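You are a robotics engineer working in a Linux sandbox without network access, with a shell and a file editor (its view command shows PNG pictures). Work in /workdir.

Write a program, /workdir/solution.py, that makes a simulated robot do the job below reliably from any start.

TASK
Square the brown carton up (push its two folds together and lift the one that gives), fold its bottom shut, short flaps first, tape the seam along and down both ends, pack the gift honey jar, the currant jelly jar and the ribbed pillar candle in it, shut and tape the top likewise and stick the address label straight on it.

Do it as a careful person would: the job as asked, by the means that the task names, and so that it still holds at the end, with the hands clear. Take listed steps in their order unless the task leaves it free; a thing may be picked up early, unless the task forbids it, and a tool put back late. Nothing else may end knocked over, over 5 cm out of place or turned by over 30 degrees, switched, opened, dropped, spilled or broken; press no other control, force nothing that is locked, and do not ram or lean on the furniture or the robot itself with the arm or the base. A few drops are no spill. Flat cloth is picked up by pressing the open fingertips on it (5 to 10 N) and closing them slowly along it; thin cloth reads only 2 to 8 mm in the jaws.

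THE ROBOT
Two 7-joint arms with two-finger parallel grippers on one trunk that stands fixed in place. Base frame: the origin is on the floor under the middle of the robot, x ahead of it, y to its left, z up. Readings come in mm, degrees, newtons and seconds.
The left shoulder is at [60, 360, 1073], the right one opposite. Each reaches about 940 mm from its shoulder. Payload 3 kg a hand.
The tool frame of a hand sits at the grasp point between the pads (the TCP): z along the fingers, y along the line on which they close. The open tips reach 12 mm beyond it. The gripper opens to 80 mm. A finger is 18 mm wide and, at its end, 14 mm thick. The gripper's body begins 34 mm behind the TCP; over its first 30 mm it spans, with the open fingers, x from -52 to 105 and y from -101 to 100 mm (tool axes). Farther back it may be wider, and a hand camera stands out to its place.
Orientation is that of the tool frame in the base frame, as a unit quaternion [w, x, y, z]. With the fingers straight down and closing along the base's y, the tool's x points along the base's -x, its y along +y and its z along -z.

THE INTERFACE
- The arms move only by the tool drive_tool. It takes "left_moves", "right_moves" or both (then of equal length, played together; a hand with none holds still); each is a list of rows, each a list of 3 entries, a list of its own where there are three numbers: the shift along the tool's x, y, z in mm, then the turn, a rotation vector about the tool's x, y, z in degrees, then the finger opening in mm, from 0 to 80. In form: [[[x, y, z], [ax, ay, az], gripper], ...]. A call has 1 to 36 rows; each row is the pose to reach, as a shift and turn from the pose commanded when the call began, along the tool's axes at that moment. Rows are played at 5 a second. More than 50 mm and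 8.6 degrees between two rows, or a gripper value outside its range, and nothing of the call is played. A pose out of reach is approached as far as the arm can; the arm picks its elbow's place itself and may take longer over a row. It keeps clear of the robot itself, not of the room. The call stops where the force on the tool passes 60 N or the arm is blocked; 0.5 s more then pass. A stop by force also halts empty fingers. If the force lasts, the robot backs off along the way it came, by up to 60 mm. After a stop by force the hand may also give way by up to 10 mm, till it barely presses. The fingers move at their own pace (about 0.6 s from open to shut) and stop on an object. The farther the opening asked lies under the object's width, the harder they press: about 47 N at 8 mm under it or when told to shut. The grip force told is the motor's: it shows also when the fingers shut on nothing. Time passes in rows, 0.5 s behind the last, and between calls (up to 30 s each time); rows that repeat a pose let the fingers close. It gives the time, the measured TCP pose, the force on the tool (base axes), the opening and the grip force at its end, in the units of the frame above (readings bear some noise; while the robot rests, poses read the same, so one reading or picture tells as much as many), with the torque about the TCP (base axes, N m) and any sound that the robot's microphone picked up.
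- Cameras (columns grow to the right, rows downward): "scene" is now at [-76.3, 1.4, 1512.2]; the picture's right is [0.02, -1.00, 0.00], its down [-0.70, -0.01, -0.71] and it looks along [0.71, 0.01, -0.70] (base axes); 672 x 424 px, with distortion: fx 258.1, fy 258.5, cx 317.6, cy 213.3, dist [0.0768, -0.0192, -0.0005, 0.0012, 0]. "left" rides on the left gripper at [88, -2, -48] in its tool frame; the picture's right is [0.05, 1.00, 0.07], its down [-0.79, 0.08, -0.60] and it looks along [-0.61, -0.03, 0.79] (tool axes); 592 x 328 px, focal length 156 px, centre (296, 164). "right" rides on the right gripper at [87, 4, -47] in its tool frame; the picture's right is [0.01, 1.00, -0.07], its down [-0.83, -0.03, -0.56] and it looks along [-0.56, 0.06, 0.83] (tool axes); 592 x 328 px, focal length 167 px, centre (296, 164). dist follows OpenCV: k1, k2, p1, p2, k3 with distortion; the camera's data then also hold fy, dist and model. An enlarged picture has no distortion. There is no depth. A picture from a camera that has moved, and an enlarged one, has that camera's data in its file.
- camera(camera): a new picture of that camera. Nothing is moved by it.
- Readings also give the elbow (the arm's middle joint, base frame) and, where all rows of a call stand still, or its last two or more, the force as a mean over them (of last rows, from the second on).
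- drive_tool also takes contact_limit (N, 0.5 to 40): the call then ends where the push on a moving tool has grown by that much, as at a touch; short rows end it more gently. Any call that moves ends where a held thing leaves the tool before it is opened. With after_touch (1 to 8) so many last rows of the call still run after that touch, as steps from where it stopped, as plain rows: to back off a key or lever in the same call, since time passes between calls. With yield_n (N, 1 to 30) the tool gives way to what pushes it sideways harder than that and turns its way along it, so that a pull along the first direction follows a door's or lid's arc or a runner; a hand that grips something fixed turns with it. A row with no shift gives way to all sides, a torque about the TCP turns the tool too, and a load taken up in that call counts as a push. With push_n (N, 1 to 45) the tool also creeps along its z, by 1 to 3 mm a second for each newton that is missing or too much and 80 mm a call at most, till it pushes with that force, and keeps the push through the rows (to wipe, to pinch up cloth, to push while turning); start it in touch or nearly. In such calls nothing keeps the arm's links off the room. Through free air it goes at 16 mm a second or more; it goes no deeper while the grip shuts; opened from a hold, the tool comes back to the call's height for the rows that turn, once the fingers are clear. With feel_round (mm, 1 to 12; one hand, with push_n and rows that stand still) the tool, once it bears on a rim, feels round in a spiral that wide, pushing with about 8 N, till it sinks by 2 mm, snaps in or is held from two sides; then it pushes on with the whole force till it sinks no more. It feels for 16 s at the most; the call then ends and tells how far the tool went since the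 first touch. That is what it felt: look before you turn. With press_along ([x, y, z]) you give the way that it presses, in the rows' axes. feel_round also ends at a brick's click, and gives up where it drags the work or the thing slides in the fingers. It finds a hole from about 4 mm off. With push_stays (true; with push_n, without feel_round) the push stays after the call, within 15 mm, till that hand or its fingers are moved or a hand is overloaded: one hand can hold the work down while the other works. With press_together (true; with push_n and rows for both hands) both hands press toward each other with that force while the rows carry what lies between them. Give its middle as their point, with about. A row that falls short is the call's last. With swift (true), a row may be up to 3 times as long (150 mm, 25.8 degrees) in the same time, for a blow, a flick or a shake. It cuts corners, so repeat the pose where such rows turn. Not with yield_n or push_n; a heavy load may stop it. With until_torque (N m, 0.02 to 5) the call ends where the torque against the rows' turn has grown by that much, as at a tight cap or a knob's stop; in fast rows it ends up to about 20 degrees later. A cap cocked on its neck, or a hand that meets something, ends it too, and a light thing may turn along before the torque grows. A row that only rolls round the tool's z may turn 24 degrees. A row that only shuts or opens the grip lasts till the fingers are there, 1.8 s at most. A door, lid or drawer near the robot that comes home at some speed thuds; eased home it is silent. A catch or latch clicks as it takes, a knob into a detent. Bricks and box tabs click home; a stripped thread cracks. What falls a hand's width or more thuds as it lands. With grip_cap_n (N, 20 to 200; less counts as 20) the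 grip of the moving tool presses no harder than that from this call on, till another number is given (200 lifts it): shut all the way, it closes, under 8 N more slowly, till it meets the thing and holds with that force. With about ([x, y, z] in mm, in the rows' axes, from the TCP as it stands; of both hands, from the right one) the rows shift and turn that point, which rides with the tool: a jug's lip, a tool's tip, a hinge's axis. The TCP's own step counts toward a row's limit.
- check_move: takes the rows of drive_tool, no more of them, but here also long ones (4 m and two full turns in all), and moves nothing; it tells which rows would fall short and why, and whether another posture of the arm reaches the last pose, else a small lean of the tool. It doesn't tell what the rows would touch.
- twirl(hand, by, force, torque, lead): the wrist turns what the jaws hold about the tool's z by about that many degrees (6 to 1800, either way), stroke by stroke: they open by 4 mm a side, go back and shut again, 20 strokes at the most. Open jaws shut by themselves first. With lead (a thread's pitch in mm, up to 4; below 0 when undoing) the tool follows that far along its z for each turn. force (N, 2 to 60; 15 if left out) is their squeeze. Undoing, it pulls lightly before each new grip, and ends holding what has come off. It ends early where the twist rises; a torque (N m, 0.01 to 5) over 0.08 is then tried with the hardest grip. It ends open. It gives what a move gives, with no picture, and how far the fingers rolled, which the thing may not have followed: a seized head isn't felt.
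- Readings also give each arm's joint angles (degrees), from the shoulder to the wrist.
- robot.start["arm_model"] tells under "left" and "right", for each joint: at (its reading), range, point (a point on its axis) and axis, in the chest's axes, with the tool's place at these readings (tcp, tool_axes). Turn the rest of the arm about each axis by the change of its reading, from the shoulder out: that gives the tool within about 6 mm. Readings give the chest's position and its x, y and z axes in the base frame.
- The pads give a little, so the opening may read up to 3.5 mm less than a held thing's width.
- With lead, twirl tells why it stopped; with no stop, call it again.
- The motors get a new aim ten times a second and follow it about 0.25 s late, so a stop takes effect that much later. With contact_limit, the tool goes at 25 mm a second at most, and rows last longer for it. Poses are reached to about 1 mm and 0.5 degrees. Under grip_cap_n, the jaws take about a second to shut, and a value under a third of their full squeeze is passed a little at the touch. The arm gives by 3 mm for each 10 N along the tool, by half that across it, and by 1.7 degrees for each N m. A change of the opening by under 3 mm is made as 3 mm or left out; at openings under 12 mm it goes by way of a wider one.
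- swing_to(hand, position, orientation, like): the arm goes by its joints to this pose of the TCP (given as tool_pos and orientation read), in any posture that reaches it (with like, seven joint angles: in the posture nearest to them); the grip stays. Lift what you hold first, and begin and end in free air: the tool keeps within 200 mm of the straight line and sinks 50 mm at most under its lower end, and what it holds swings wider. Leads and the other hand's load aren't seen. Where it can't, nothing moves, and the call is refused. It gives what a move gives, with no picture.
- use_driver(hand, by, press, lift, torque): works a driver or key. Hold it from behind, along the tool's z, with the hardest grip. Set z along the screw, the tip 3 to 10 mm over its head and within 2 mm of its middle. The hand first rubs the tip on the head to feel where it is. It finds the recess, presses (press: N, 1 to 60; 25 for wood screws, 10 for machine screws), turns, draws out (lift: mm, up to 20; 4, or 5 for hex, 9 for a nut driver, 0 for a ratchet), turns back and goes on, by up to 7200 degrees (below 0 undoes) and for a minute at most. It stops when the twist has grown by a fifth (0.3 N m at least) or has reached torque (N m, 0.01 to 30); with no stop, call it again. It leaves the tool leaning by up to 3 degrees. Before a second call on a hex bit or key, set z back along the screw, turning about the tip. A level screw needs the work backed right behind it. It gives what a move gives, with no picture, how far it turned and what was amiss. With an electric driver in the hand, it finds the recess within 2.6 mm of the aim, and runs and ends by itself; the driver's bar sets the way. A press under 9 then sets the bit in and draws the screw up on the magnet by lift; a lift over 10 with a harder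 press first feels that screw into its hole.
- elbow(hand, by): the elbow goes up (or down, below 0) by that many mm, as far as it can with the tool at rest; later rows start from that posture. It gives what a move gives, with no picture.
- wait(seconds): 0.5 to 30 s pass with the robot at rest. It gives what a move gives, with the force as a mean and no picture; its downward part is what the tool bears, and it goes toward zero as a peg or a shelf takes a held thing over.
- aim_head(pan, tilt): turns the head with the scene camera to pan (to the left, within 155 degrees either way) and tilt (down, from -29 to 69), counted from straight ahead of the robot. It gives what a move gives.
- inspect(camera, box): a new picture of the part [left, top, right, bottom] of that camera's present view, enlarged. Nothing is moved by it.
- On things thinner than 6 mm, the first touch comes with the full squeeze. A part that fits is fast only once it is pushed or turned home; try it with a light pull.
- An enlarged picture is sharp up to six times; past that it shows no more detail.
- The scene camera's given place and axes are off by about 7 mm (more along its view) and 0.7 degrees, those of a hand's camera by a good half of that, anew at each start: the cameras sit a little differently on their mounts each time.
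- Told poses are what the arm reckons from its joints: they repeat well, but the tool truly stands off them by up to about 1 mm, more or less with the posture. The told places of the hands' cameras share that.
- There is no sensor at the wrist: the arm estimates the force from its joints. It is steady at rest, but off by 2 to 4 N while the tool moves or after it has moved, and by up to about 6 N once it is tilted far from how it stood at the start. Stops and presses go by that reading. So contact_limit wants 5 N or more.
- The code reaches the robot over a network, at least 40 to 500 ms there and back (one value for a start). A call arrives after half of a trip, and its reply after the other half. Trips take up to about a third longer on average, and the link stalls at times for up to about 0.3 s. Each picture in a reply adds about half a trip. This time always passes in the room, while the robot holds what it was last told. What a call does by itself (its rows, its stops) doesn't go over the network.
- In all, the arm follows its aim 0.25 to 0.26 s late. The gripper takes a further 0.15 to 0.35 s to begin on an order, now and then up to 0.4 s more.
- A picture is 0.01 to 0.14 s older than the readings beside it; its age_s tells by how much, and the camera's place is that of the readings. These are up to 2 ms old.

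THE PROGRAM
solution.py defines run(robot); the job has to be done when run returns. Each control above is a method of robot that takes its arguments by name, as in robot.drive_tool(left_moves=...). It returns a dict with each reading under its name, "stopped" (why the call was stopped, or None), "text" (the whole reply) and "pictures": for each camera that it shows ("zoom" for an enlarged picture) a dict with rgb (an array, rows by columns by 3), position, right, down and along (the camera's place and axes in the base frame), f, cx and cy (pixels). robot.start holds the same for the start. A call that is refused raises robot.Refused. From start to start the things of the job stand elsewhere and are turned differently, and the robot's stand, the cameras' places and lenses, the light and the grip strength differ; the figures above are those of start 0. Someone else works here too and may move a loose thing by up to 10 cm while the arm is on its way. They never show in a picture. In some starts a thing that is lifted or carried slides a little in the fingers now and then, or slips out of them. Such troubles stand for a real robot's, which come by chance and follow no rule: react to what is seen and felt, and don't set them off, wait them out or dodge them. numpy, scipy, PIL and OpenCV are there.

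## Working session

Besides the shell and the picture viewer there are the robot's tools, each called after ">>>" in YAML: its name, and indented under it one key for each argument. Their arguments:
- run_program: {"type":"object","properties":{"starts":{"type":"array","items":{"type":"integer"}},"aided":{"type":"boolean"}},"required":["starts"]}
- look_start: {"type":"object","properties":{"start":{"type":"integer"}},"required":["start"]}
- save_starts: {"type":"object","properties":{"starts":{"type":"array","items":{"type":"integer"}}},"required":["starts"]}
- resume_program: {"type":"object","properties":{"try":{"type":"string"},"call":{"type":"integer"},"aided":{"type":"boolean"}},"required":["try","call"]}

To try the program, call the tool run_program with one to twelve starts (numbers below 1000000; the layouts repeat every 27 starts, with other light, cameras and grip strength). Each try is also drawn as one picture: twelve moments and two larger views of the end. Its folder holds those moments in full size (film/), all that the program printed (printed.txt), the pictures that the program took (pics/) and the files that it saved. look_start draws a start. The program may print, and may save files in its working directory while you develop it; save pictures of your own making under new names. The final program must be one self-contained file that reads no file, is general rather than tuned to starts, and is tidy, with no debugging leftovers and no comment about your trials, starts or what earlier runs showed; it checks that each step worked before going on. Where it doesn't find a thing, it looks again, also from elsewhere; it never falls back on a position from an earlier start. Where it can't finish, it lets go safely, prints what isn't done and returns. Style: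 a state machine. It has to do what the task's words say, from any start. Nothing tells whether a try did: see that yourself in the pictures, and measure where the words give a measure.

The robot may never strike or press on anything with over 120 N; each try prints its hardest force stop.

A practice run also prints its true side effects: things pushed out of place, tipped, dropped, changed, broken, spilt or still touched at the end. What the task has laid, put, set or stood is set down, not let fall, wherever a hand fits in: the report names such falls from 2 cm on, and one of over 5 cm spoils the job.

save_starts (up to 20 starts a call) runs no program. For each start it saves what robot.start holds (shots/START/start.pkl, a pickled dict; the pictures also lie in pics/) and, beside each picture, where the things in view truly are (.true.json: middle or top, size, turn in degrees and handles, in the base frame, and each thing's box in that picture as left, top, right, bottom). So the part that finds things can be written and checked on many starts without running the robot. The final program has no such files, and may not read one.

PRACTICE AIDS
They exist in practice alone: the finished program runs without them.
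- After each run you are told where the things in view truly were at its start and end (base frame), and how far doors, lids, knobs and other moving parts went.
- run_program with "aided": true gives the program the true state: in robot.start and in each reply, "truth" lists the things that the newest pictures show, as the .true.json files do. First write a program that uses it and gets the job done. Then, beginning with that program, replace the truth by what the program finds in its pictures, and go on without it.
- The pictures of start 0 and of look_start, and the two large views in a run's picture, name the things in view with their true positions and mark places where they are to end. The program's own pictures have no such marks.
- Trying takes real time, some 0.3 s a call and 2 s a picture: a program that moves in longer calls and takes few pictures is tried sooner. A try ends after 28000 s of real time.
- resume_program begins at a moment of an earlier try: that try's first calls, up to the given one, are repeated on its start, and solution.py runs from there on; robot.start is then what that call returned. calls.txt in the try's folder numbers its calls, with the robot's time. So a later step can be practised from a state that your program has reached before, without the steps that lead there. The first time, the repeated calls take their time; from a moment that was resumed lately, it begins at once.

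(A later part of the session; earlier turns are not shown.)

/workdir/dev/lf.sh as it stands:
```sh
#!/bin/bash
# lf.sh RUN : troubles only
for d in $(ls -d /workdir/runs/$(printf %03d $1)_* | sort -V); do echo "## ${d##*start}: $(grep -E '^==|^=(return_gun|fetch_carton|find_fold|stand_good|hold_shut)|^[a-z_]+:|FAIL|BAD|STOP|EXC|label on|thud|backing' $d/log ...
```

>>> run_program:
  starts: [126,137,165,170,171,172,173,174,176,177,178,180]
  aided: true

```text
start 126: the program ran to its end; ended at 1356 s after 655 calls; force stops 0; side effects: none; picture: runs/108_start126/film.png
truly, at the start (base frame, mm): brown carton middle [665.0, -23.0, 740.0], turned -82.0 degrees; gift honey jar middle [597.0, 284.0, 774.0], turned -7.0 degrees; brown carton inside top [623.0, -29.0, 822.0], turned -82.0 degrees; currant jelly jar middle [688.0, 265.0, 774.0], turned 118.0 degrees; ribbed pillar candle middle [762.0, 195.0, 769.0], turned -109.0 degrees; address label middle [863.0, 104.0, 814.0], turned -89.0 degrees; brown carton back bottom flap middle [600.0, -194.0, 750.0], turned to 0.0 degrees (shut 90.0, open 0.0); brown carton front bottom flap middle [577.0, -36.0, 740.0], turned to 0.0 degrees (shut 90.0, open 0.0); brown carton left bottom flap middle [576.0, -5.0, 747.0], turned to 0.0 degrees (shut 90.0, open 0.0); brown carton back wall middle [688.0, -181.0, 750.0], turned to 178.0 degrees (shut 90.0, open 0.0); brown carton left wall middle [660.0, 7.0, 747.0], turned to 2.0 degrees (shut 90.0, open 0.0); brown carton left top flap middle [744.0, 19.0, 747.0], turned to 0.0 degrees (shut 90.0, open 0.0); brown carton back top flap middle [775.0, -168.0, 750.0], turned to 0.0 degrees (shut 90.0, open 0.0); brown carton front top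 flap middle [753.0, -10.0, 740.0], turned to 0.0 degrees (shut 90.0, open 0.0); parcel string ball middle [775.0, 404.0, 769.0], turned -121.0 degrees
truly, at the end (base frame, mm): brown carton middle [709.0, -83.0, 789.0], turned -29.0 degrees; gift honey jar middle [708.0, -183.0, 781.0], turned 171.0 degrees; brown carton inside top [669.0, -154.0, 746.0], turned -29.0 degrees; currant jelly jar middle [627.0, -139.0, 781.0], turned 116.0 degrees; ribbed pillar candle middle [692.0, -118.0, 772.0], turned -110.0 degrees; address label middle [685.0, -118.0, 839.0], turned -119.0 degrees
truly, parts that move: brown carton back bottom flap turns from 90 (shut) to 0 (open) degrees: 0 at the start, -9.5 to 90.3 on the way, 90 at the end; brown carton front bottom flap turns from 90 (shut) to 0 (open) degrees: 0 at the start, -130.3 to 90.3 on the way, 90 at the end; brown carton left bottom flap turns from 90 (shut) to 0 (open) degrees: 0 at the start, -0.3 to 90 on the way, 89.7 at the end; brown carton back wall turns from 90 (shut) to 0 (open) degrees: 178 at the start, 45 to 178 on the way, 91 at the end; brown carton left wall turns from 90 (shut) to 0 (open) degrees: 2 at the start, 2 to 135 on the way, 89 at the end; brown carton left top flap turns from 90 (shut) to 0 (open) degrees: 0 at the start, -40 to 101 on the way, 89.9 at the end; brown carton back top flap turns from 90 (shut) to 0 (open) degrees: 0 at the start, -129.5 to 90.3 on the way, 90.1 at the end; brown carton front top flap turns from 90 (shut) to 0 (open) degrees: 0 at the start, -100.1 to 90.3 on the way, 90.2 at the end

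start 137: the program ran to its end; ended at 1271 s after 592 calls; force stops 0; side effects: none; picture: runs/108_start137/film.png
truly, at the start (base frame, mm): brown carton middle [696.0, -253.0, 751.0], turned -98.0 degrees; gift honey jar middle [735.0, -84.0, 784.0], turned 71.0 degrees; brown carton inside top [654.0, -247.0, 833.0], turned -98.0 degrees; currant jelly jar middle [754.0, 133.0, 784.0], turned 48.0 degrees; ribbed pillar candle middle [701.0, 3.0, 779.0], turned 50.0 degrees; address label middle [849.0, 10.0, 825.0], turned -117.0 degrees; brown carton front bottom flap middle [608.0, -241.0, 751.0], turned to 0.0 degrees (shut 90.0, open 0.0); brown carton left bottom flap middle [616.0, -211.0, 758.0], turned to 0.0 degrees (shut 90.0, open 0.0); brown carton back bottom flap middle [585.0, -399.0, 761.0], turned to 0.0 degrees (shut 90.0, open 0.0); brown carton right bottom flap middle [584.0, -429.0, 754.0], turned to -0.0 degrees (shut 90.0, open 0.0); brown carton left wall middle [700.0, -224.0, 758.0], turned to 2.0 degrees (shut 90.0, open 0.0); brown carton back wall middle [673.0, -412.0, 761.0], turned to 178.0 degrees (shut 90.0, open 0.0); brown carton left top flap middle [784.0, -236.0, 758.0], turned to 0.0 degrees (shut 90.0, open 0.0); brown carton front top flap middle [784.0, -266.0, 751.0], turned to 0.0 degrees (shut 90.0, open 0.0); brown carton back top flap middle [760.0, -425.0, 761.0], turned to 0.0 degrees (shut 90.0, open 0.0)
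truly, at the end (base frame, mm): brown carton middle [761.0, -101.0, 799.0], turned -57.0 degrees; gift honey jar middle [710.0, -192.0, 791.0], turned 41.0 degrees; brown carton inside top [693.0, -146.0, 757.0], turned -57.0 degrees; currant jelly jar middle [663.0, -111.0, 791.0], turned 17.0 degrees; ribbed pillar candle middle [727.0, -123.0, 783.0], turned -165.0 degrees; address label middle [849.0, 10.0, 825.0], turned -117.0 degrees
truly, parts that move: brown carton front bottom flap turns from 90 (shut) to 0 (open) degrees: 0 at the start, -134.4 to 90.3 on the way, 90 at the end; brown carton left bottom flap turns from 90 (shut) to 0 (open) degrees: 0 at the start, -0.8 to 114.8 on the way, 89.7 at the end; brown carton back bottom flap turns from 90 (shut) to 0 (open) degrees: 0 at the start, -4.4 to 90.3 on the way, 90 at the end; brown carton right bottom flap turns from 90 (shut) to 0 (open) degrees: -0 at the start, -0 to 112.1 on the way, 89.7 at the end; brown carton left wall turns from 90 (shut) to 0 (open) degrees: 2 at the start, 2 to 135 on the way, 89 at the end; brown carton back wall turns from 90 (shut) to 0 (open) degrees: 178 at the start, 45 to 178 on the way, 91 at the end; brown carton left top flap turns from 90 (shut) to 0 (open) degrees: 0 at the start, -43.2 to 101 on the way, 89.6 at the end; brown carton front top flap turns from 90 (shut) to 0 (open) degrees: 0 at the start, -100.8 to 90.3 on the way, 88.1 at the end

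start 165: the program ran to its end; ended at 805 s after 385 calls; force stops 3, the hardest at 70 N; side effects: none; picture: runs/108_start165/film.png
truly, at the start (base frame, mm): brown carton middle [680.0, -236.0, 741.0], turned -79.0 degrees; gift honey jar middle [690.0, -37.0, 774.0], turned 170.0 degrees; brown carton inside top [639.0, -245.0, 823.0], turned -79.0 degrees; currant jelly jar middle [639.0, 101.0, 774.0], turned -45.0 degrees; ribbed pillar candle middle [598.0, 13.0, 769.0], turned 45.0 degrees; address label middle [861.0, -31.0, 815.0], turned -98.0 degrees; brown carton left bottom flap middle [591.0, -224.0, 748.0], turned to 0.0 degrees (shut 90.0, open 0.0); brown carton front bottom flap middle [593.0, -254.0, 741.0], turned to 0.0 degrees (shut 90.0, open 0.0); brown carton back bottom flap middle [625.0, -411.0, 751.0], turned to 0.0 degrees (shut 90.0, open 0.0); brown carton left wall middle [674.0, -207.0, 748.0], turned to 2.0 degrees (shut 90.0, open 0.0); brown carton back wall middle [712.0, -393.0, 751.0], turned to 178.0 degrees (shut 90.0, open 0.0); parcel string ball middle [786.0, 276.0, 770.0], turned -72.0 degrees; brown carton left top flap middle [757.0, -190.0, 748.0], turned to 0.0 degrees (shut 90.0, open 0.0); brown carton front top flap middle [767.0, -219.0, 741.0], turned to 0.0 degrees (shut 90.0, open 0.0); brown carton back top flap middle [799.0, -375.0, 751.0], turned to 0.0 degrees (shut 90.0, open 0.0)
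truly, at the end (base frame, mm): brown carton middle [657.0, -236.0, 868.0], turned -36.0 degrees; gift honey jar middle [730.0, 74.0, 775.0], turned 170.0 degrees; brown carton inside top [705.0, -170.0, 911.0], turned -36.0 degrees; currant jelly jar middle [649.0, 111.0, 775.0], turned -42.0 degrees; ribbed pillar candle middle [586.0, 172.0, 769.0], turned 45.0 degrees; address label middle [861.0, -31.0, 815.0], turned -98.0 degrees
truly, parts that move: brown carton left bottom flap turns from 90 (shut) to 0 (open) degrees: 0 at the start, -0.2 to 90 on the way, 89.7 at the end; brown carton front bottom flap turns from 90 (shut) to 0 (open) degrees: 0 at the start, -132.3 to 90.3 on the way, 89.9 at the end; brown carton back bottom flap turns from 90 (shut) to 0 (open) degrees: 0 at the start, -9.1 to 90.3 on the way, 89.9 at the end; brown carton left wall turns from 90 (shut) to 0 (open) degrees: 2 at the start, 2 to 135 on the way, 88.3 at the end; brown carton back wall turns from 90 (shut) to 0 (open) degrees: 178 at the start, 45 to 178 on the way, 91.7 at the end; brown carton left top flap turns from 90 (shut) to 0 (open) degrees: 0 at the start, 0 to 29 on the way, 13.2 at the end; brown carton front top flap turns from 90 (shut) to 0 (open) degrees: 0 at the start, -4 to 8.3 on the way, 0.7 at the end; brown carton back top flap turns from 90 (shut) to 0 (open) degrees: 0 at the start, -1.6 to 3.9 on the way, -0.3 at the end

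start 170: the program ran to its end; ended at 1304 s after 661 calls; force stops 0; side effects: none; picture: runs/108_start170/film.png
truly, at the start (base frame, mm): gift honey jar middle [812.0, 178.0, 784.0], turned 29.0 degrees; brown carton inside top [691.0, -146.0, 832.0], turned -109.0 degrees; currant jelly jar middle [626.0, 36.0, 784.0], turned -145.0 degrees; ribbed pillar candle middle [718.0, 15.0, 779.0], turned 138.0 degrees; address label middle [864.0, 39.0, 824.0], turned -96.0 degrees; brown carton back bottom flap middle [594.0, -281.0, 760.0], turned to 0.0 degrees (shut 90.0, open 0.0); brown carton right bottom flap middle [587.0, -311.0, 753.0], turned to -0.0 degrees (shut 90.0, open 0.0); brown carton front bottom flap middle [646.0, -130.0, 750.0], turned to 0.0 degrees (shut 90.0, open 0.0); brown carton back wall middle [678.0, -310.0, 760.0], turned to 178.0 degrees (shut 90.0, open 0.0); brown carton left bottom flap middle [660.0, -103.0, 757.0], turned to 0.0 degrees (shut 90.0, open 0.0); brown carton left wall middle [740.0, -131.0, 757.0], turned to 2.0 degrees (shut 90.0, open 0.0); brown carton back top flap middle [761.0, -340.0, 760.0], turned to 0.0 degrees (shut 90.0, open 0.0); brown carton front top flap middle [814.0, -189.0, 750.0], turned to 0.0 degrees (shut 90.0, open 0.0); brown carton left top flap middle [820.0, -159.0, 757.0], turned to 0.0 degrees (shut 90.0, open 0.0)
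truly, at the end (base frame, mm): brown carton middle [721.0, -80.0, 799.0], turned -30.0 degrees; gift honey jar middle [638.0, -122.0, 791.0], turned -66.0 degrees; brown carton inside top [681.0, -151.0, 756.0], turned -30.0 degrees; currant jelly jar middle [722.0, -184.0, 791.0], turned 34.0 degrees; ribbed pillar candle middle [704.0, -115.0, 782.0], turned 138.0 degrees; address label middle [694.0, -115.0, 849.0], turned -119.0 degrees
truly, parts that move: brown carton back bottom flap turns from 90 (shut) to 0 (open) degrees: 0 at the start, -4.6 to 90.3 on the way, 90 at the end; brown carton right bottom flap turns from 90 (shut) to 0 (open) degrees: -0 at the start, -0 to 115.6 on the way, 89.7 at the end; brown carton front bottom flap turns from 90 (shut) to 0 (open) degrees: 0 at the start, -135.2 to 90.3 on the way, 90 at the end; brown carton back wall turns from 90 (shut) to 0 (open) degrees: 178 at the start, 45 to 178 on the way, 91.8 at the end; brown carton left bottom flap turns from 90 (shut) to 0 (open) degrees: 0 at the start, -0.8 to 115.9 on the way, 89.7 at the end; brown carton left wall turns from 90 (shut) to 0 (open) degrees: 2 at the start, 2 to 135 on the way, 88.2 at the end; brown carton back top flap turns from 90 (shut) to 0 (open) degrees: 0 at the start, -135.1 to 90.3 on the way, 90.1 at the end; brown carton front top flap turns from 90 (shut) to 0 (open) degrees: 0 at the start, -98.7 to 90.3 on the way, 90.2 at the end

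start 171: the program ran to its end; ended at 1338 s after 588 calls; force stops 0; side effects: none; picture: runs/108_start171/film.png
truly, at the start (base frame, mm): brown carton middle [688.0, -39.0, 732.0], turned -86.0 degrees; gift honey jar middle [807.0, 313.0, 765.0], turned -30.0 degrees; brown carton inside top [646.0, -42.0, 814.0], turned -86.0 degrees; currant jelly jar middle [709.0, 159.0, 765.0], turned -72.0 degrees; ribbed pillar candle middle [638.0, 315.0, 760.0], turned -141.0 degrees; address label middle [903.0, 125.0, 805.0], turned -94.0 degrees; brown carton back bottom flap middle [611.0, -205.0, 741.0], turned to 0.0 degrees (shut 90.0, open 0.0); brown carton front bottom flap middle [599.0, -45.0, 732.0], turned to 0.0 degrees (shut 90.0, open 0.0); brown carton left bottom flap middle [601.0, -15.0, 739.0], turned to 0.0 degrees (shut 90.0, open 0.0); brown carton back wall middle [699.0, -198.0, 741.0], turned to 178.0 degrees (shut 90.0, open 0.0); parcel string ball middle [789.0, 449.0, 760.0], turned -117.0 degrees; brown carton left wall middle [686.0, -9.0, 739.0], turned to 2.0 degrees (shut 90.0, open 0.0); brown carton back top flap middle [788.0, -192.0, 741.0], turned to 0.0 degrees (shut 90.0, open 0.0); brown carton front top flap middle [776.0, -32.0, 732.0], turned to 0.0 degrees (shut 90.0, open 0.0); brown carton left top flap middle [770.0, -3.0, 739.0], turned to 0.0 degrees (shut 90.0, open 0.0)
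truly, at the end (base frame, mm): brown carton middle [730.0, -78.0, 780.0], turned -27.0 degrees; gift honey jar middle [732.0, -178.0, 772.0], turned 152.0 degrees; brown carton inside top [693.0, -151.0, 738.0], turned -27.0 degrees; currant jelly jar middle [650.0, -140.0, 772.0], turned -71.0 degrees; ribbed pillar candle middle [720.0, -115.0, 765.0], turned -136.0 degrees; address label middle [705.0, -115.0, 830.0], turned -117.0 degrees
truly, parts that move: brown carton back bottom flap turns from 90 (shut) to 0 (open) degrees: 0 at the start, -5.3 to 90.3 on the way, 90 at the end; brown carton front bottom flap turns from 90 (shut) to 0 (open) degrees: 0 at the start, -132.9 to 90.3 on the way, 90 at the end; brown carton left bottom flap turns from 90 (shut) to 0 (open) degrees: 0 at the start, -0.4 to 115.4 on the way, 89.7 at the end; brown carton back wall turns from 90 (shut) to 0 (open) degrees: 178 at the start, 45 to 178 on the way, 91.4 at the end; brown carton left wall turns from 90 (shut) to 0 (open) degrees: 2 at the start, 2 to 135 on the way, 88.6 at the end; brown carton back top flap turns from 90 (shut) to 0 (open) degrees: 0 at the start, -132.2 to 90.3 on the way, 90.1 at the end; brown carton front top flap turns from 90 (shut) to 0 (open) degrees: 0 at the start, -98.6 to 90.3 on the way, 90.2 at the end; brown carton left top flap turns from 90 (shut) to 0 (open) degrees: 0 at the start, -40.9 to 101 on the way, 89.9 at the end

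start 172: the program ran to its end; ended at 1183 s after 573 calls; force stops 0; side effects: none; picture: runs/108_start172/film.png
truly, at the start (base frame, mm): gift honey jar middle [816.0, 256.0, 775.0], turned 81.0 degrees; brown carton inside top [709.0, -101.0, 823.0], turned -85.0 degrees; currant jelly jar middle [730.0, 106.0, 775.0], turned -149.0 degrees; ribbed pillar candle middle [603.0, 277.0, 770.0], turned 88.0 degrees; address label middle [827.0, 146.0, 815.0], turned -86.0 degrees; brown carton back bottom flap middle [676.0, -265.0, 751.0], turned to 0.0 degrees (shut 90.0, open 0.0); brown carton front bottom flap middle [662.0, -105.0, 741.0], turned to 0.0 degrees (shut 90.0, open 0.0); brown carton left bottom flap middle [663.0, -75.0, 748.0], turned to 0.0 degrees (shut 90.0, open 0.0); brown carton back wall middle [764.0, -257.0, 751.0], turned to 178.0 degrees (shut 90.0, open 0.0); brown carton left wall middle [748.0, -68.0, 748.0], turned to 2.0 degrees (shut 90.0, open 0.0)
truly, at the end (base frame, mm): brown carton middle [725.0, -78.0, 790.0], turned -28.0 degrees; gift honey jar middle [727.0, -178.0, 782.0], turned -100.0 degrees; brown carton inside top [686.0, -150.0, 747.0], turned -28.0 degrees; currant jelly jar middle [647.0, -137.0, 782.0], turned -149.0 degrees; ribbed pillar candle middle [709.0, -113.0, 773.0], turned 88.0 degrees; address label middle [695.0, -111.0, 840.0], turned -118.0 degrees
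truly, parts that move: brown carton back bottom flap turns from 90 (shut) to 0 (open) degrees: 0 at the start, -5.1 to 90.3 on the way, 90 at the end; brown carton front bottom flap turns from 90 (shut) to 0 (open) degrees: 0 at the start, -135.4 to 90.3 on the way, 90 at the end; brown carton left bottom flap turns from 90 (shut) to 0 (open) degrees: 0 at the start, -0.9 to 115.4 on the way, 89.7 at the end; brown carton back wall turns from 90 (shut) to 0 (open) degrees: 178 at the start, 45 to 178 on the way, 91.6 at the end; brown carton left wall turns from 90 (shut) to 0 (open) degrees: 2 at the start, 2 to 135 on the way, 88.4 at the end; brown carton left top flap turns from 90 (shut) to 0 (open) degrees: 0 at the start, -42 to 101 on the way, 89.9 at the end; brown carton right bottom flap turns from 90 (shut) to 0 (open) degrees: -0 at the start, -0 to 114 on the way, 89.7 at the end; brown carton back top flap turns from 90 (shut) to 0 (open) degrees: 0 at the start, -133.6 to 90.3 on the way, 90.1 at the end

start 173: the program ran to its end; ended at 1515 s after 617 calls; force stops 1, the hardest at 60 N; side effects: none; picture: runs/108_start173/film.png
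truly, at the start (base frame, mm): brown carton middle [670.0, -159.0, 732.0], turned -75.0 degrees; gift honey jar middle [650.0, 47.0, 765.0], turned 156.0 degrees; brown carton inside top [629.0, -169.0, 814.0], turned -75.0 degrees; currant jelly jar middle [648.0, 228.0, 765.0], turned 170.0 degrees; ribbed pillar candle middle [624.0, 122.0, 760.0], turned 68.0 degrees; address label middle [855.0, 105.0, 806.0], turned -114.0 degrees; brown carton left bottom flap middle [580.0, -151.0, 739.0], turned to 0.0 degrees (shut 90.0, open 0.0); brown carton front bottom flap middle [584.0, -181.0, 732.0], turned to 0.0 degrees (shut 90.0, open 0.0); brown carton left wall middle [662.0, -130.0, 739.0], turned to 2.0 degrees (shut 90.0, open 0.0); brown carton back bottom flap middle [625.0, -336.0, 742.0], turned to 0.0 degrees (shut 90.0, open 0.0); brown carton back wall middle [711.0, -313.0, 742.0], turned to 178.0 degrees (shut 90.0, open 0.0); brown carton left top flap middle [745.0, -108.0, 739.0], turned to 0.0 degrees (shut 90.0, open 0.0); brown carton front top flap middle [756.0, -136.0, 732.0], turned to 0.0 degrees (shut 90.0, open 0.0); brown carton back top flap middle [796.0, -291.0, 742.0], turned to 0.0 degrees (shut 90.0, open 0.0); parcel string ball middle [716.0, 402.0, 760.0], turned -100.0 degrees
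truly, at the end (base frame, mm): brown carton middle [713.0, -82.0, 780.0], turned -30.0 degrees; gift honey jar middle [709.0, -184.0, 772.0], turned -24.0 degrees; brown carton inside top [672.0, -153.0, 738.0], turned -30.0 degrees; currant jelly jar middle [631.0, -138.0, 772.0], turned 170.0 degrees; ribbed pillar candle middle [695.0, -118.0, 764.0], turned 69.0 degrees; address label middle [683.0, -115.0, 830.0], turned -120.0 degrees
truly, parts that move: brown carton left bottom flap turns from 90 (shut) to 0 (open) degrees: 0 at the start, 0 to 115.8 on the way, 89.7 at the end; brown carton front bottom flap turns from 90 (shut) to 0 (open) degrees: 0 at the start, -132.2 to 90.3 on the way, 90 at the end; brown carton left wall turns from 90 (shut) to 0 (open) degrees: 2 at the start, 2 to 135 on the way, 88.3 at the end; brown carton back bottom flap turns from 90 (shut) to 0 (open) degrees: 0 at the start, -4.5 to 90.3 on the way, 90 at the end; brown carton back wall turns from 90 (shut) to 0 (open) degrees: 178 at the start, 45 to 178 on the way, 91.7 at the end; brown carton left top flap turns from 90 (shut) to 0 (open) degrees: 0 at the start, -40 to 101 on the way, 89.9 at the end; brown carton front top flap turns from 90 (shut) to 0 (open) degrees: 0 at the start, -100.3 to 90.3 on the way, 90.2 at the end; brown carton back top flap turns from 90 (shut) to 0 (open) degrees: 0 at the start, -133.2 to 90.3 on the way, 90.1 at the end

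start 174: the program ran to its end; ended at 413 s after 220 calls; force stops 0; side effects: none; picture: runs/108_start174/film.png
truly, at the start (base frame, mm): brown carton middle [629.0, -263.0, 749.0], turned -63.0 degrees; gift honey jar middle [785.0, 79.0, 782.0], turned -113.0 degrees; brown carton inside top [591.0, -281.0, 831.0], turned -63.0 degrees; currant jelly jar middle [586.0, -28.0, 782.0], turned 139.0 degrees; ribbed pillar candle middle [683.0, 98.0, 777.0], turned 156.0 degrees; address label middle [793.0, -45.0, 822.0], turned -93.0 degrees; brown carton left bottom flap middle [539.0, -274.0, 756.0], turned to 0.0 degrees (shut 90.0, open 0.0); brown carton front bottom flap middle [549.0, -302.0, 749.0], turned to 0.0 degrees (shut 90.0, open 0.0); brown carton left wall middle [615.0, -236.0, 756.0], turned to 2.0 degrees (shut 90.0, open 0.0); brown carton back bottom flap middle [621.0, -445.0, 759.0], turned to 0.0 degrees (shut 90.0, open 0.0); brown carton left top flap middle [691.0, -198.0, 756.0], turned to 0.0 degrees (shut 90.0, open 0.0); brown carton front top flap middle [708.0, -223.0, 749.0], turned to 0.0 degrees (shut 90.0, open 0.0); brown carton back wall middle [700.0, -406.0, 759.0], turned to 178.0 degrees (shut 90.0, open 0.0); brown carton back top flap middle [780.0, -366.0, 759.0], turned to 0.0 degrees (shut 90.0, open 0.0); label feeder middle [819.0, -46.0, 785.0], turned -93.0 degrees
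truly, at the end (base frame, mm): brown carton middle [617.0, -226.0, 876.0], turned -26.0 degrees; gift honey jar middle [785.0, 79.0, 782.0], turned -113.0 degrees; brown carton inside top [653.0, -153.0, 918.0], turned -26.0 degrees; currant jelly jar middle [585.0, 137.0, 782.0], turned 139.0 degrees; ribbed pillar candle middle [683.0, 98.0, 777.0], turned 156.0 degrees; address label middle [793.0, -45.0, 822.0], turned -93.0 degrees
truly, parts that move: brown carton left bottom flap turns from 90 (shut) to 0 (open) degrees: 0 at the start, -0.1 to 1.8 on the way, 0.2 at the end; brown carton front bottom flap turns from 90 (shut) to 0 (open) degrees: 0 at the start, -135.9 to 0.3 on the way, -70.7 at the end; brown carton left wall turns from 90 (shut) to 0 (open) degrees: 2 at the start, 2 to 135 on the way, 87.6 at the end; brown carton back bottom flap turns from 90 (shut) to 0 (open) degrees: 0 at the start, -7.2 to 0.5 on the way, -1.5 at the end; brown carton left top flap turns from 90 (shut) to 0 (open) degrees: 0 at the start, 0 to 0 on the way, -0 at the end; brown carton front top flap turns from 90 (shut) to 0 (open) degrees: 0 at the start, -2.1 to 2.4 on the way, -0.2 at the end; brown carton back wall turns from 90 (shut) to 0 (open) degrees: 178 at the start, 45 to 178 on the way, 92.4 at the end; brown carton back top flap turns from 90 (shut) to 0 (open) degrees: 0 at the start, -0.6 to 14.6 on the way, 5.6 at the end

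start 176: the program ran to its end; ended at 1267 s after 607 calls; force stops 0; side effects: none; picture: runs/108_start176/film.png
truly, at the start (base frame, mm): gift honey jar middle [664.0, -61.0, 766.0], turned 17.0 degrees; brown carton inside top [696.0, -310.0, 815.0], turned -87.0 degrees; currant jelly jar middle [886.0, 61.0, 766.0], turned -82.0 degrees; ribbed pillar candle middle [720.0, 119.0, 761.0], turned 103.0 degrees; address label middle [851.0, -83.0, 807.0], turned -108.0 degrees; brown carton left bottom flap middle [652.0, -282.0, 740.0], turned to 0.0 degrees (shut 90.0, open 0.0); brown carton front bottom flap middle [650.0, -313.0, 733.0], turned to 0.0 degrees (shut 90.0, open 0.0); brown carton back bottom flap middle [659.0, -472.0, 743.0], turned to 0.0 degrees (shut 90.0, open 0.0); brown carton left wall middle [736.0, -277.0, 740.0], turned to 2.0 degrees (shut 90.0, open 0.0); brown carton back wall middle [748.0, -467.0, 743.0], turned to 178.0 degrees (shut 90.0, open 0.0)
truly, at the end (base frame, mm): brown carton middle [709.0, -119.0, 781.0], turned -26.0 degrees; gift honey jar middle [712.0, -219.0, 773.0], turned -162.0 degrees; brown carton inside top [673.0, -192.0, 739.0], turned -26.0 degrees; currant jelly jar middle [630.0, -167.0, 773.0], turned -43.0 degrees; ribbed pillar candle middle [692.0, -150.0, 765.0], turned -79.0 degrees; address label middle [689.0, -157.0, 831.0], turned -116.0 degrees
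truly, parts that move: brown carton left bottom flap turns from 90 (shut) to 0 (open) degrees: 0 at the start, -0.6 to 111.6 on the way, 89.7 at the end; brown carton front bottom flap turns from 90 (shut) to 0 (open) degrees: 0 at the start, -135.8 to 90.3 on the way, 90 at the end; brown carton back bottom flap turns from 90 (shut) to 0 (open) degrees: 0 at the start, -6.3 to 90.3 on the way, 90 at the end; brown carton left wall turns from 90 (shut) to 0 (open) degrees: 2 at the start, 2 to 135 on the way, 88.5 at the end; brown carton back wall turns from 90 (shut) to 0 (open) degrees: 178 at the start, 45 to 178 on the way, 91.5 at the end; brown carton back top flap turns from 90 (shut) to 0 (open) degrees: 0 at the start, -132.1 to 90.3 on the way, 90.1 at the end; brown carton left top flap turns from 90 (shut) to 0 (open) degrees: 0 at the start, -39.7 to 101 on the way, 89.9 at the end; brown carton right bottom flap turns from 90 (shut) to 0 (open) degrees: -0 at the start, -0 to 112.6 on the way, 89.7 at the end

start 177: the program ran to its end; ended at 1232 s after 565 calls; force stops 0; side effects: none; picture: runs/108_start177/film.png
truly, at the start (base frame, mm): brown carton middle [647.0, -114.0, 738.0], turned -91.0 degrees; gift honey jar middle [637.0, 263.0, 771.0], turned 73.0 degrees; brown carton inside top [605.0, -113.0, 820.0], turned -91.0 degrees; currant jelly jar middle [774.0, 178.0, 771.0], turned 115.0 degrees; ribbed pillar candle middle [675.0, 74.0, 766.0], turned 143.0 degrees; address label middle [853.0, 103.0, 811.0], turned -93.0 degrees; brown carton front bottom flap middle [558.0, -113.0, 738.0], turned to 0.0 degrees (shut 90.0, open 0.0); brown carton left bottom flap middle [563.0, -82.0, 745.0], turned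 to 0.0 degrees (shut 90.0, open 0.0); brown carton left wall middle [648.0, -84.0, 745.0], turned to 2.0 degrees (shut 90.0, open 0.0); brown carton back wall middle [644.0, -274.0, 748.0], turned to 178.0 degrees (shut 90.0, open 0.0); brown carton back bottom flap middle [556.0, -272.0, 748.0], turned to 0.0 degrees (shut 90.0, open 0.0); brown carton left top flap middle [733.0, -86.0, 745.0], turned to 0.0 degrees (shut 90.0, open 0.0); brown carton front top flap middle [736.0, -116.0, 738.0], turned to 0.0 degrees (shut 90.0, open 0.0); brown carton back top flap middle [733.0, -276.0, 748.0], turned to 0.0 degrees (shut 90.0, open 0.0); parcel string ball middle [806.0, 387.0, 766.0], turned -64.0 degrees
truly, at the end (base frame, mm): brown carton middle [699.0, -80.0, 786.0], turned -30.0 degrees; gift honey jar middle [701.0, -184.0, 778.0], turned -108.0 degrees; brown carton inside top [658.0, -151.0, 744.0], turned -30.0 degrees; currant jelly jar middle [617.0, -137.0, 778.0], turned 113.0 degrees; ribbed pillar candle middle [682.0, -115.0, 770.0], turned 137.0 degrees; address label middle [674.0, -116.0, 836.0], turned -120.0 degrees
truly, parts that move: brown carton front bottom flap turns from 90 (shut) to 0 (open) degrees: 0 at the start, -133.5 to 90.3 on the way, 90 at the end; brown carton left bottom flap turns from 90 (shut) to 0 (open) degrees: 0 at the start, -0.4 to 113.1 on the way, 89.7 at the end; brown carton left wall turns from 90 (shut) to 0 (open) degrees: 2 at the start, 2 to 135 on the way, 88.2 at the end; brown carton back wall turns from 90 (shut) to 0 (open) degrees: 178 at the start, 45 to 178 on the way, 91.8 at the end; brown carton back bottom flap turns from 90 (shut) to 0 (open) degrees: 0 at the start, -5.9 to 90.3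 on the way, 90 at the end; brown carton left top flap turns from 90 (shut) to 0 (open) degrees: 0 at the start, -39.9 to 101 on the way, 89.9 at the end; brown carton front top flap turns from 90 (shut) to 0 (open) degrees: 0 at the start, -99.6 to 90.3 on the way, 90.2 at the end; brown carton back top flap turns from 90 (shut) to 0 (open) degrees: 0 at the start, -131.1 to 90.3 on the way, 90.1 at the end

start 178: the program ran to its end; ended at 584 s after 307 calls; force stops 1, the hardest at 60 N; side effects: none; picture: runs/108_start178/film.png
truly, at the start (base frame, mm): brown carton middle [732.0, -231.0, 750.0], turned -116.0 degrees; gift honey jar middle [879.0, 53.0, 783.0], turned -95.0 degrees; brown carton inside top [694.0, -212.0, 832.0], turned -116.0 degrees; currant jelly jar middle [790.0, 118.0, 783.0], turned 24.0 degrees; ribbed pillar candle middle [643.0, 31.0, 778.0], turned 88.0 degrees; address label middle [853.0, -46.0, 823.0], turned -97.0 degrees; brown carton back bottom flap middle [582.0, -335.0, 759.0], turned to 0.0 degrees (shut 90.0, open 0.0); brown carton right bottom flap middle [572.0, -364.0, 753.0], turned to -0.0 degrees (shut 90.0, open 0.0); brown carton front bottom flap middle [652.0, -191.0, 750.0], turned to 0.0 degrees (shut 90.0, open 0.0); parcel string ball middle [777.0, 263.0, 778.0], turned -141.0 degrees; brown carton back wall middle [661.0, -374.0, 759.0], turned to 178.0 degrees (shut 90.0, open 0.0); brown carton left bottom flap middle [669.0, -166.0, 757.0], turned to 0.0 degrees (shut 90.0, open 0.0); brown carton left wall middle [745.0, -204.0, 757.0], turned to 2.0 degrees (shut 90.0, open 0.0); brown carton back top flap middle [741.0, -413.0, 759.0], turned to 0.0 degrees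 (shut 90.0, open 0.0); brown carton front top flap middle [812.0, -270.0, 750.0], turned to 0.0 degrees (shut 90.0, open 0.0); brown carton left top flap middle [822.0, -241.0, 757.0], turned to 0.0 degrees (shut 90.0, open 0.0)
truly, at the end (base frame, mm): brown carton middle [646.0, -213.0, 877.0], turned -25.0 degrees; gift honey jar middle [879.0, 53.0, 783.0], turned -95.0 degrees; brown carton inside top [680.0, -139.0, 919.0], turned -25.0 degrees; currant jelly jar middle [790.0, 118.0, 783.0], turned 24.0 degrees; ribbed pillar candle middle [641.0, 208.0, 778.0], turned 88.0 degrees; address label middle [853.0, -46.0, 823.0], turned -97.0 degrees
truly, parts that move: brown carton back bottom flap turns from 90 (shut) to 0 (open) degrees: 0 at the start, -4.9 to 90.3 on the way, 51.3 at the end; brown carton right bottom flap turns from 90 (shut) to 0 (open) degrees: -0 at the start, -0 to 113.6 on the way, 87.6 at the end; brown carton front bottom flap turns from 90 (shut) to 0 (open) degrees: 0 at the start, -134.7 to 90.3 on the way, 36.7 at the end; brown carton back wall turns from 90 (shut) to 0 (open) degrees: 178 at the start, 45 to 178 on the way, 90.6 at the end; brown carton left bottom flap turns from 90 (shut) to 0 (open) degrees: 0 at the start, -0.2 to 117.2 on the way, 86.8 at the end; brown carton left wall turns from 90 (shut) to 0 (open) degrees: 2 at the start, 2 to 135 on the way, 89.4 at the end; brown carton back top flap turns from 90 (shut) to 0 (open) degrees: 0 at the start, 0 to 5.2 on the way, 0.7 at the end; brown carton front top flap turns from 90 (shut) to 0 (open) degrees: 0 at the start, -2.4 to 5.1 on the way, 1.1 at the end

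start 180: the program ran to its end; ended at 504 s after 261 calls; force stops 0; side effects: none; picture: runs/108_start180/film.png
truly, at the start (base frame, mm): brown carton middle [665.0, -23.0, 740.0], turned -82.0 degrees; gift honey jar middle [597.0, 284.0, 774.0], turned -7.0 degrees; brown carton inside top [623.0, -29.0, 822.0], turned -82.0 degrees; currant jelly jar middle [688.0, 265.0, 774.0], turned 118.0 degrees; ribbed pillar candle middle [762.0, 195.0, 769.0], turned -109.0 degrees; address label middle [863.0, 104.0, 814.0], turned -89.0 degrees; brown carton back bottom flap middle [600.0, -194.0, 750.0], turned to 0.0 degrees (shut 90.0, open 0.0); brown carton back wall middle [688.0, -181.0, 750.0], turned to 178.0 degrees (shut 90.0, open 0.0); parcel string ball middle [775.0, 404.0, 769.0], turned -121.0 degrees; brown carton back top flap middle [775.0, -168.0, 750.0], turned to 0.0 degrees (shut 90.0, open 0.0); brown carton front bottom flap middle [577.0, -36.0, 740.0], turned to 0.0 degrees (shut 90.0, open 0.0); brown carton left bottom flap middle [576.0, -5.0, 747.0], turned to 0.0 degrees (shut 90.0, open 0.0); brown carton left wall middle [660.0, 7.0, 747.0], turned to 2.0 degrees (shut 90.0, open 0.0); brown carton front top flap middle [753.0, -10.0, 740.0], turned to 0.0 degrees (shut 90.0, open 0.0); brown carton left top flap middle [744.0, 19.0, 747.0], turned to 0.0 degrees (shut 90.0, open 0.0); red tape gun middle [784.0, -457.0, 768.0], turned 49.0 degrees
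truly, at the end (base frame, mm): brown carton middle [640.0, -201.0, 868.0], turned -29.0 degrees; gift honey jar middle [597.0, 284.0, 774.0], turned -7.0 degrees; brown carton inside top [679.0, -130.0, 910.0], turned -29.0 degrees; currant jelly jar middle [688.0, 265.0, 774.0], turned 118.0 degrees; ribbed pillar candle middle [762.0, 195.0, 769.0], turned -109.0 degrees; address label middle [863.0, 104.0, 814.0], turned -89.0 degrees
truly, parts that move: brown carton back bottom flap turns from 90 (shut) to 0 (open) degrees: 0 at the start, -5.7 to 90.3 on the way, 53 at the end; brown carton back wall turns from 90 (shut) to 0 (open) degrees: 178 at the start, 45 to 178 on the way, 92.2 at the end; brown carton back top flap turns from 90 (shut) to 0 (open) degrees: 0 at the start, -0.2 to 5.7 on the way, 1.2 at the end; brown carton front bottom flap turns from 90 (shut) to 0 (open) degrees: 0 at the start, -136 to 90.3 on the way, 34.1 at the end; brown carton left bottom flap turns from 90 (shut) to 0 (open) degrees: 0 at the start, -0.3 to 114.3 on the way, 88.3 at the end; brown carton left wall turns from 90 (shut) to 0 (open) degrees: 2 at the start, 2 to 135 on the way, 87.8 at the end; brown carton front top flap turns from 90 (shut) to 0 (open) degrees: 0 at the start, -3.3 to 5 on the way, 1.1 at the end; brown carton left top flap turns from 90 (shut) to 0 (open) degrees: 0 at the start, 0 to 0 on the way, -0 at the end
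```

```bash
cd /workdir/dev; ./lf.sh 108
```

```text
## 126: fold_short: a hand met something in its way ['bot.gently(script["crease second"])'] @122 turn_over: the short flap does not give way to the finger ['self.poke_in(script)'] @285 turn_over: the flap is not in the jaws ['require(bot.gap("right") > 2, "the flap is no'] @333 label on lid 0,1,0 turn -0.1 == end @653 t=1354 
## 137:  [43] carry:15 l 701,3,821 F0,-0,-1 g37 STOP row 3 (left hand): the held thing left the tool; the commanded pose is now clear_way: stopped in row 3 (left hand): the held thing left the tool; the comm ['self.move_aside(min(self.in_way, key=lambda g'] tape: the gun's roller does not find the near wall ['run.descend()'] @541 =return_gun@556 [562] return_gun:16 r 632,-658,893 F-0,-1,-1 g11 STOP row 9 (right hand): the held thing left the tool; the commanded pose is no return_gun: stopped in row 9 (right hand): the held thing left the tool; the co ['bot.both(script["lift"], step=15, hold=3)'] @56 check_tape: the seam is not taped all along ['require(eyes.is_shut(self.box) and eyes.seam_'] @572 fold_long: the arms cannot reach the work ['script = bot.begin([long_flaps_script(self.bo'] @577 fold_long: the arms cannot reach the work ['script = bot.begin([long_flaps_script(self.bo'] @582 fold_long: the arms cannot reach the work ['script = bot.begin([long_flaps_script(self.bo'] @587 == end @590 t=1271 
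## 165: fold_short: a hand met something in its way ['bot.gently(script["crease second"])'] @180 [313] turn_over:12 r 529,-239,904 F-1,-3,-1 g3 STOP row 11 (right hand): the force on the tool passed its limit at 70 N (the r turn_over: stopped in row 11 (right hand): the force on the tool passed its lim ['bot.both(script["set down"], step=8, hold=2)'] [342] turn_over:12 r 529,-242,906 F-3,-4,-2 g3 STOP row 11 (right hand): the force on the tool passed its limit at 66 N (the r turn_over: stopped in row 11 (right hand): the force on the tool passed its lim ['bot.both(script["set down"], step=8, hold=2)'] [371] turn_over:12 r 528,-240,904 F-1,-2,-1 g3 STOP row 11 (right hand): the force on the tool passed its limit at 68 N (the r turn_over: stopped in row 11 (right hand): the force on the tool passed its lim ['bot.both(script["set down"], step=8, hold=2)'] == end @383 t=805 
## 170:  label on lid -2,-1,0 turn 0.0 == end @659 t=1302 
## 171:  good pil [715.0, -124.0, 808.0]1 FAIL good pil [716.0, -125.0, 807.0]1 FAIL label on lid -3,-1,0 turn 0.0 == end @586 t=1335 
## 172:  label on lid -7,-1,0 turn 0.2 == end @571 t=1181 
## 173:  [319] spread:13 r 662,-236,845 F-1,1,-0 g60 STOP row 8 (right hand): the force on the tool passed its limit at 60 N (the re spread: stopped in row 8 (right hand): the force on the tool passed its limit a ['bot.both(script["anchor"], step=15, hold=2)'] @ label on lid -5,0,0 turn 0.3 == end @615 t=1510 
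## 174: fold_short: the right hand finds nothing firm to press on ['self.crease_between_walls(script, first, seco'] @142 fold_short: the right hand finds nothing firm to press on ['self.crease_between_walls(script, first, seco'] @176 fold_short: the right hand finds nothing firm to press on ['self.crease_between_walls(script, first, seco'] @210 == end @218 t=413 
## 176:  label on lid 0,-0,0 turn -0.1 == end @605 t=1266 
## 177:  label on lid 1,0,0 turn -0.0 == end @563 t=1229 
## 178:  [241] fetch_gun:16 r 651,-685,863 F-1,0,-0 g0 STOP row 5 (right hand): the held thing left the tool; the commanded pose is no fetch_gun: stopped in row 5 (right hand): the held thing left the tool; the com ['bot.both(script["lift"], step=20)'] @241 =return_gun@248 [257] return_gun:18 r 545,-698,782 F-2,1,3 g22 STOP row 15 (right hand): the force on the tool passed its limit at 60 N (the r return_gun: stopped in row 15 (right hand): the force on the tool passed its li ['bot.both(script["lay"], step=10, hold=2)'] @257 [276] fetch_gun:17 r 640,-371,1053 F0,1,1 g0 heard: thud STOP row 27 (right hand): the held thing left the tool; the commanded p fetch_gun: stopped in row 27 (right hand): the held thing left the tool; the co ['bot.both(script["bring"], step=30)'] @276 gun ? FAIL gun ? FAIL find_gun: the tape gun is not to be seen ['self.gun = gun = self.eyes.seek("right", self'] @286 gun ? FAIL gun ? FAIL find_gun: the tape gun is not to be seen ['self.gun = gun = self.eyes.seek("right", self'] @293 gun ? FAIL gun ? FAIL find_gun: the tape gun is not to be seen ['self.gun = gun = self.eyes.seek("right", self'] @300 == end @305 t=584 
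## 180: find_gun: the work does not get on [] @250 find_gun: the work does not get on [] @252 find_gun: the work does not get on [] @254 == end @259 t=504 
```

```bash
cd /workdir/dev
sed -n '/=fold_long/,$p' ../runs/108_start180/log.txt | head -12 | cut -c1-150; sed -n '/    def find_gun/,/    def pack(/p' src/60_job.py; sed -n '/    def gun(/,/    def seam_is/p' src/45_eyes.py | head -70
```

```text
=fold_long@114
   upri 676,-140,-26,88 [90,90,90,90] tilt 90 e -0,3,1,-0 [-0,-0,-2,2] fit 0.46
=find_gun@137
=fetch_gun@139
=find_gun@145
=fetch_gun@147
=find_gun@152
=fetch_gun@154
=find_gun@159
=fetch_gun@161
=find_gun@166
=fetch_gun@168
    def find_gun(self):
        """Looks for the gun; once taken, it has to lie again as it did."""
        self.gun = gun = self.eyes.seek("right", self.eyes.gun)
        home = self.gun_home or gun
        if gun.corner != home.corner or norm(gun.c - home.c) > 22 or abs(wrap(gun.yaw - home.yaw)) > 13:
            return "return_gun"
        self.gun_home = None
        return "fetch_gun" if self.holds_flaps else "check_tape"

    def return_gun(self):
        bot, carton = self.bot, card_balls(slabs(self.box, self.flaps, SHUT if self.bottom_shut else UPRIGHT))
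        toward = np.sign((self.gun.c[:2] - SHOULDERS["right"]) @ self.gun.v[:2])
        for lean, roll in product((GOOD_LEAN, 0, -25), (0, 12 * toward, 22 * toward)):
            scripts = [return_script(self.gun, self.gun_home, lean, roll, side, way)
                       for side in (0, 1) for way in (0, 1)]
            scripts = [{"stay": lefts([bot.aim["left"]]), **script} for script in scripts
                       if clearance(hand_balls(script), carton) > 5]
            if bot.can_follow(scripts, ["left"]):
                break
        script = bot.begin(scripts, ["left"])
        bot.both(script["approach"])
        bot.reach(script["reach"])
        bot.jaws("right", 0, grip_cap_n=20)
        require(abs(bot.gap("right") - 26) < 9, "the gun's handle is not in the jaws")
        self.holding("right", script["lay"][::-1], script["carry"][::-1])
        bot.both(script["lift"], step=15, hold=3)
        bot.both(script["carry"], step=20, angle=5, hold=3)
        bot.both(script["lay"], step=10, hold=2)
        self.held = None
        bot.jaws("right", 40)
        bot.both(script["leave"], step=20)
        bot.park("right")
        return "find_gun"

    def fetch_gun(self):
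        bot, eyes, gun = self.bot, self.eyes, self.gun
        grasp = Pose(gun.at(*GUN_GRASP[:2], 28), turn(Z, gun.yaw) @ GUN_TO_TOOL, 0)
        self.taping = script = bot.begin([tape_script(self.box, grasp, bot.aim["left"], kind) for kind in (0, 1, -1)],
                                         staying=["left"], loads={"right": GUN_BALLS})
        bot.go("right", script["approach"][0][1], hold=1)
        now = eyes.gun_in(eyes.look(gun.at(-35, 0, 40), 200, "right"), gun.c, 280, 1)
        if norm(now.c - gun.c) > 12:
            bot.park("right")
            return "find_gun"
        self.gun_home = gun
        bot.both(script["approach"][1:])
        bot.reach(script["reach"])
        bot.jaws("right", 0, grip_cap_n=200)
        require(abs(bot.gap("right") - 21) < 5, "the gun's handle is not in the jaws")
        self.holding("right", script["lay"], script["back"][::-1])
        bot.both(script["lift"], step=20)
        bot.both(script["bring"], step=30)
        return "tape"

    def tape(self):
        bot, script, run = self.bot, self.taping, TapeRun(self.bot, self.box)
        self.holds_flaps = False
        bot.bear("left", run.HOLD)
        bot.both(script["true up"], step=10, hold=2)
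        bot.both(script["rise"], step=20)
        run.land(50, -60)
        run.climb()
        run.land(96)
        run.roll_to(70)
        bot.both(script["change"][:-1], step=20, hold=1)
        bot.settle("left")
        bot.go("left", script["change"][-1][0].up(-3), step=8, hold=2)
        bot.bear("left", run.HOLD)
        run.roll_to(-95)
        run.descend()
        run.cut()
        bot.both(script["back"], step=30)
        bot.both(script["lay"], step=20, hold=2)
        self.set_down("right", 30)
        bot.move(left=[bot.aim["left"].up(70)], right=[bot.aim["right"].up(110)], step=20)
        bot.park()
        return "find_gun"

    def check_tape(self):
        bot, eyes = self.bot, self.eyes
        self.see(SHUT)
        require(eyes.is_shut(self.box) and eyes.seam_is_taped(self.box), "the seam is not taped all along")
        require(eyes.end_is_taped(self.box, -1, "scene"), "the near end is not taped")
        bot.both(bot.begin([peek_script(self.box, lean) for lean in (10, 0, -10)])["peek"], hold=2)
        require(eyes.end_is_taped(self.box, 1, "right"), "the far end is not taped")
        bot.park()
        if self.bottom_shut:
            self.done("taping its top")
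            return "make_room"
        self.done("taping its bottom")
        return "turn_over"

    # ------------------------------------------------------------ states: goods and label

    def ways_into(self, good, place, camera):
        """The scripts that take a good to a place in the carton, where the hand's camera has to point a given way."""
        box, start = self.box, self.goods[good]
        spins = (camera - box.yaw) % 360 - vec(0, 360) if box.holds(start) else vec(0, 45, -45, 90, -90, 180, -180)
        return [carry_script(hand, grip, place + Z * good.grip, camera - yaw, 190)
                for hand in sorted(HANDS, key=lambda hand: max(stretch(hand, place), stretch(hand, start)))
                if stretch(hand, start) < 770 for yaw, grip in self.grips(hand, good, camera - spins)]

    def pack(self):
    def gun(self):
        """The tape gun; u runs from the handle to the roller. Overturned, it is mirrored: its corner is -90."""
        overview = self.overview()
        for finder in self.gun_in, self.overturned_gun_in:
            with suppress(Trouble):
                rough = finder(overview, BENCH, BENCH_HALF, 2.5)
                return finder(self.look(rough.at(-35, 0, 40), 140), rough.c, 200, 1)
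        raise Trouble("the tape gun is not to be seen")

    def gun_in(self, view, middle, half, step):
        """The tape gun, by its red hub and handle."""
        points = grid(vec(*middle[:2], self.table + GUN_HUB[2]), half, step)
        red = broad(is_red(view.colour(points)) & view.shows(points), 5 / step)
        parts = [rectangle(patch) for patch in patches(red, points, 1500 / step ** 2)]
        stem = np.subtract(GUN_HUB, GUN_HANDLE)
        for (hub, _, across, narrow), (handle, _, length, _) in permutations(parts, 2):
            way = hub - view.onto(handle, self.table + GUN_HANDLE[2])
            if 42 < narrow <= across < 90 and 90 < length < 180 and abs(norm(way) - norm(stem)) < 30:
                yaw = azimuth(way) - math.degrees(math.asin(stem[1] / norm(way[:2])))
                return Box(hub - turn(Z, yaw) @ GUN_HUB, yaw)
        raise Trouble("the tape gun is not to be seen")

    def overturned_gun_in(self, view, middle, half, step):
        """The tape gun with its plate up, by its red handle and the roll of tape at one end of that."""
        def orange(gun):
            roll = gun.at(*GUN_HUB[:2], 28) + ring(azimuth(view.eye - gun.c) + np.arange(-80, 81, 10)) * 50
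            return np.percentile(view.colour(roll) @ vec(1, 0, -1), 60)

        points = grid(vec(*middle[:2], self.table), half, step)
        red = is_red(view.colour(points + Z * 17)) & is_red(view.colour(points + Z * 41)) & view.shows(points)
        for handle, yaw, length, width in map(rectangle, patches(broad(red, 5 / step), points, 1500 / step ** 2)):
            ends = [Box(handle - heading(way) * length / 2, way, -90) for way in (yaw, yaw + 180)]
            gun = max((replace(end, c=end.at(-GUN_BUTT, -GUN_HANDLE[1])) for end in ends), key=orange)
            if 65 < length < 140 and width < 40 and orange(gun) > 1.2:
                return gun
        raise Trouble("the tape gun is not to be seen")

    def string_ball(self, middle):
        """The ball of string, by its round outline and pale brown colour."""
        view = self.look(middle + Z * 35, (230, 340), height=35)
        places, sight = grid(middle + Z * 30, (230, 400), 2).reshape(-1, 3), unit(middle - view.eye)
        rim = ring(range(0, 360, 10)) @ axes(sight, x=Z).T
        colour = view.colour(places[:, None] + rim[::4] * 0.7 * BALL_RADIUS)
        brown = (np.abs(colour @ vec(1, 0, -1) - 0.5) < 0.33) & (colour[..., 0] > np.median(colour[..., 0]))
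        places = places[(brown.mean(1) > 0.75) & view.shows(places)]
        require(len(places), "the ball of string is not to be seen")
        score = support(view, np.stack([rim * BALL_RADIUS, np.cross(sight, rim)]), NO_SLABS, NO_BALLS, places)
        require(score.max() > 0.55, "the ball of string is not to be seen")
        return places[score.argmax()]

    def likenesses(self, view, good, middle, half, least):
        """Where things with this good's top stand, within half of a middle that lies on the same level."""
        def tops(around, half, step, least):
            return round_tops(view, grid(around, half, step), good.radius, COLOURED[good], least)

        return [tops(top, 2, 0.5, 0)[0] - Z * good.top for top in tops(middle + Z * good.top, half, 1.5, least)]

    def good(self, good, middle, half):
        """Where a good stands, within half of a middle."""
        view = self.look(middle + Z * 35, np.maximum(half, 120), height=35)
        for place in self.likenesses(view, good, middle, half, 0.48):
            if has_neck(view, place + Z * good.top) != (good is CANDLE):
                return place
        raise Trouble(f"the {good.name} is not to be seen")

    def good_near(self, good, middle, half, others, camera=None):
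        """Where a good stands that was last at middle; others are the places of the other goods."""
        view = self.look(middle + Z * good.top, max(100, half - 25), camera)
        for place in self.likenesses(view, good, middle, 18, 0.3) or self.likenesses(view, good, middle, half, 0.48):
            if all(norm(place - other) > 38 for other in others):
```

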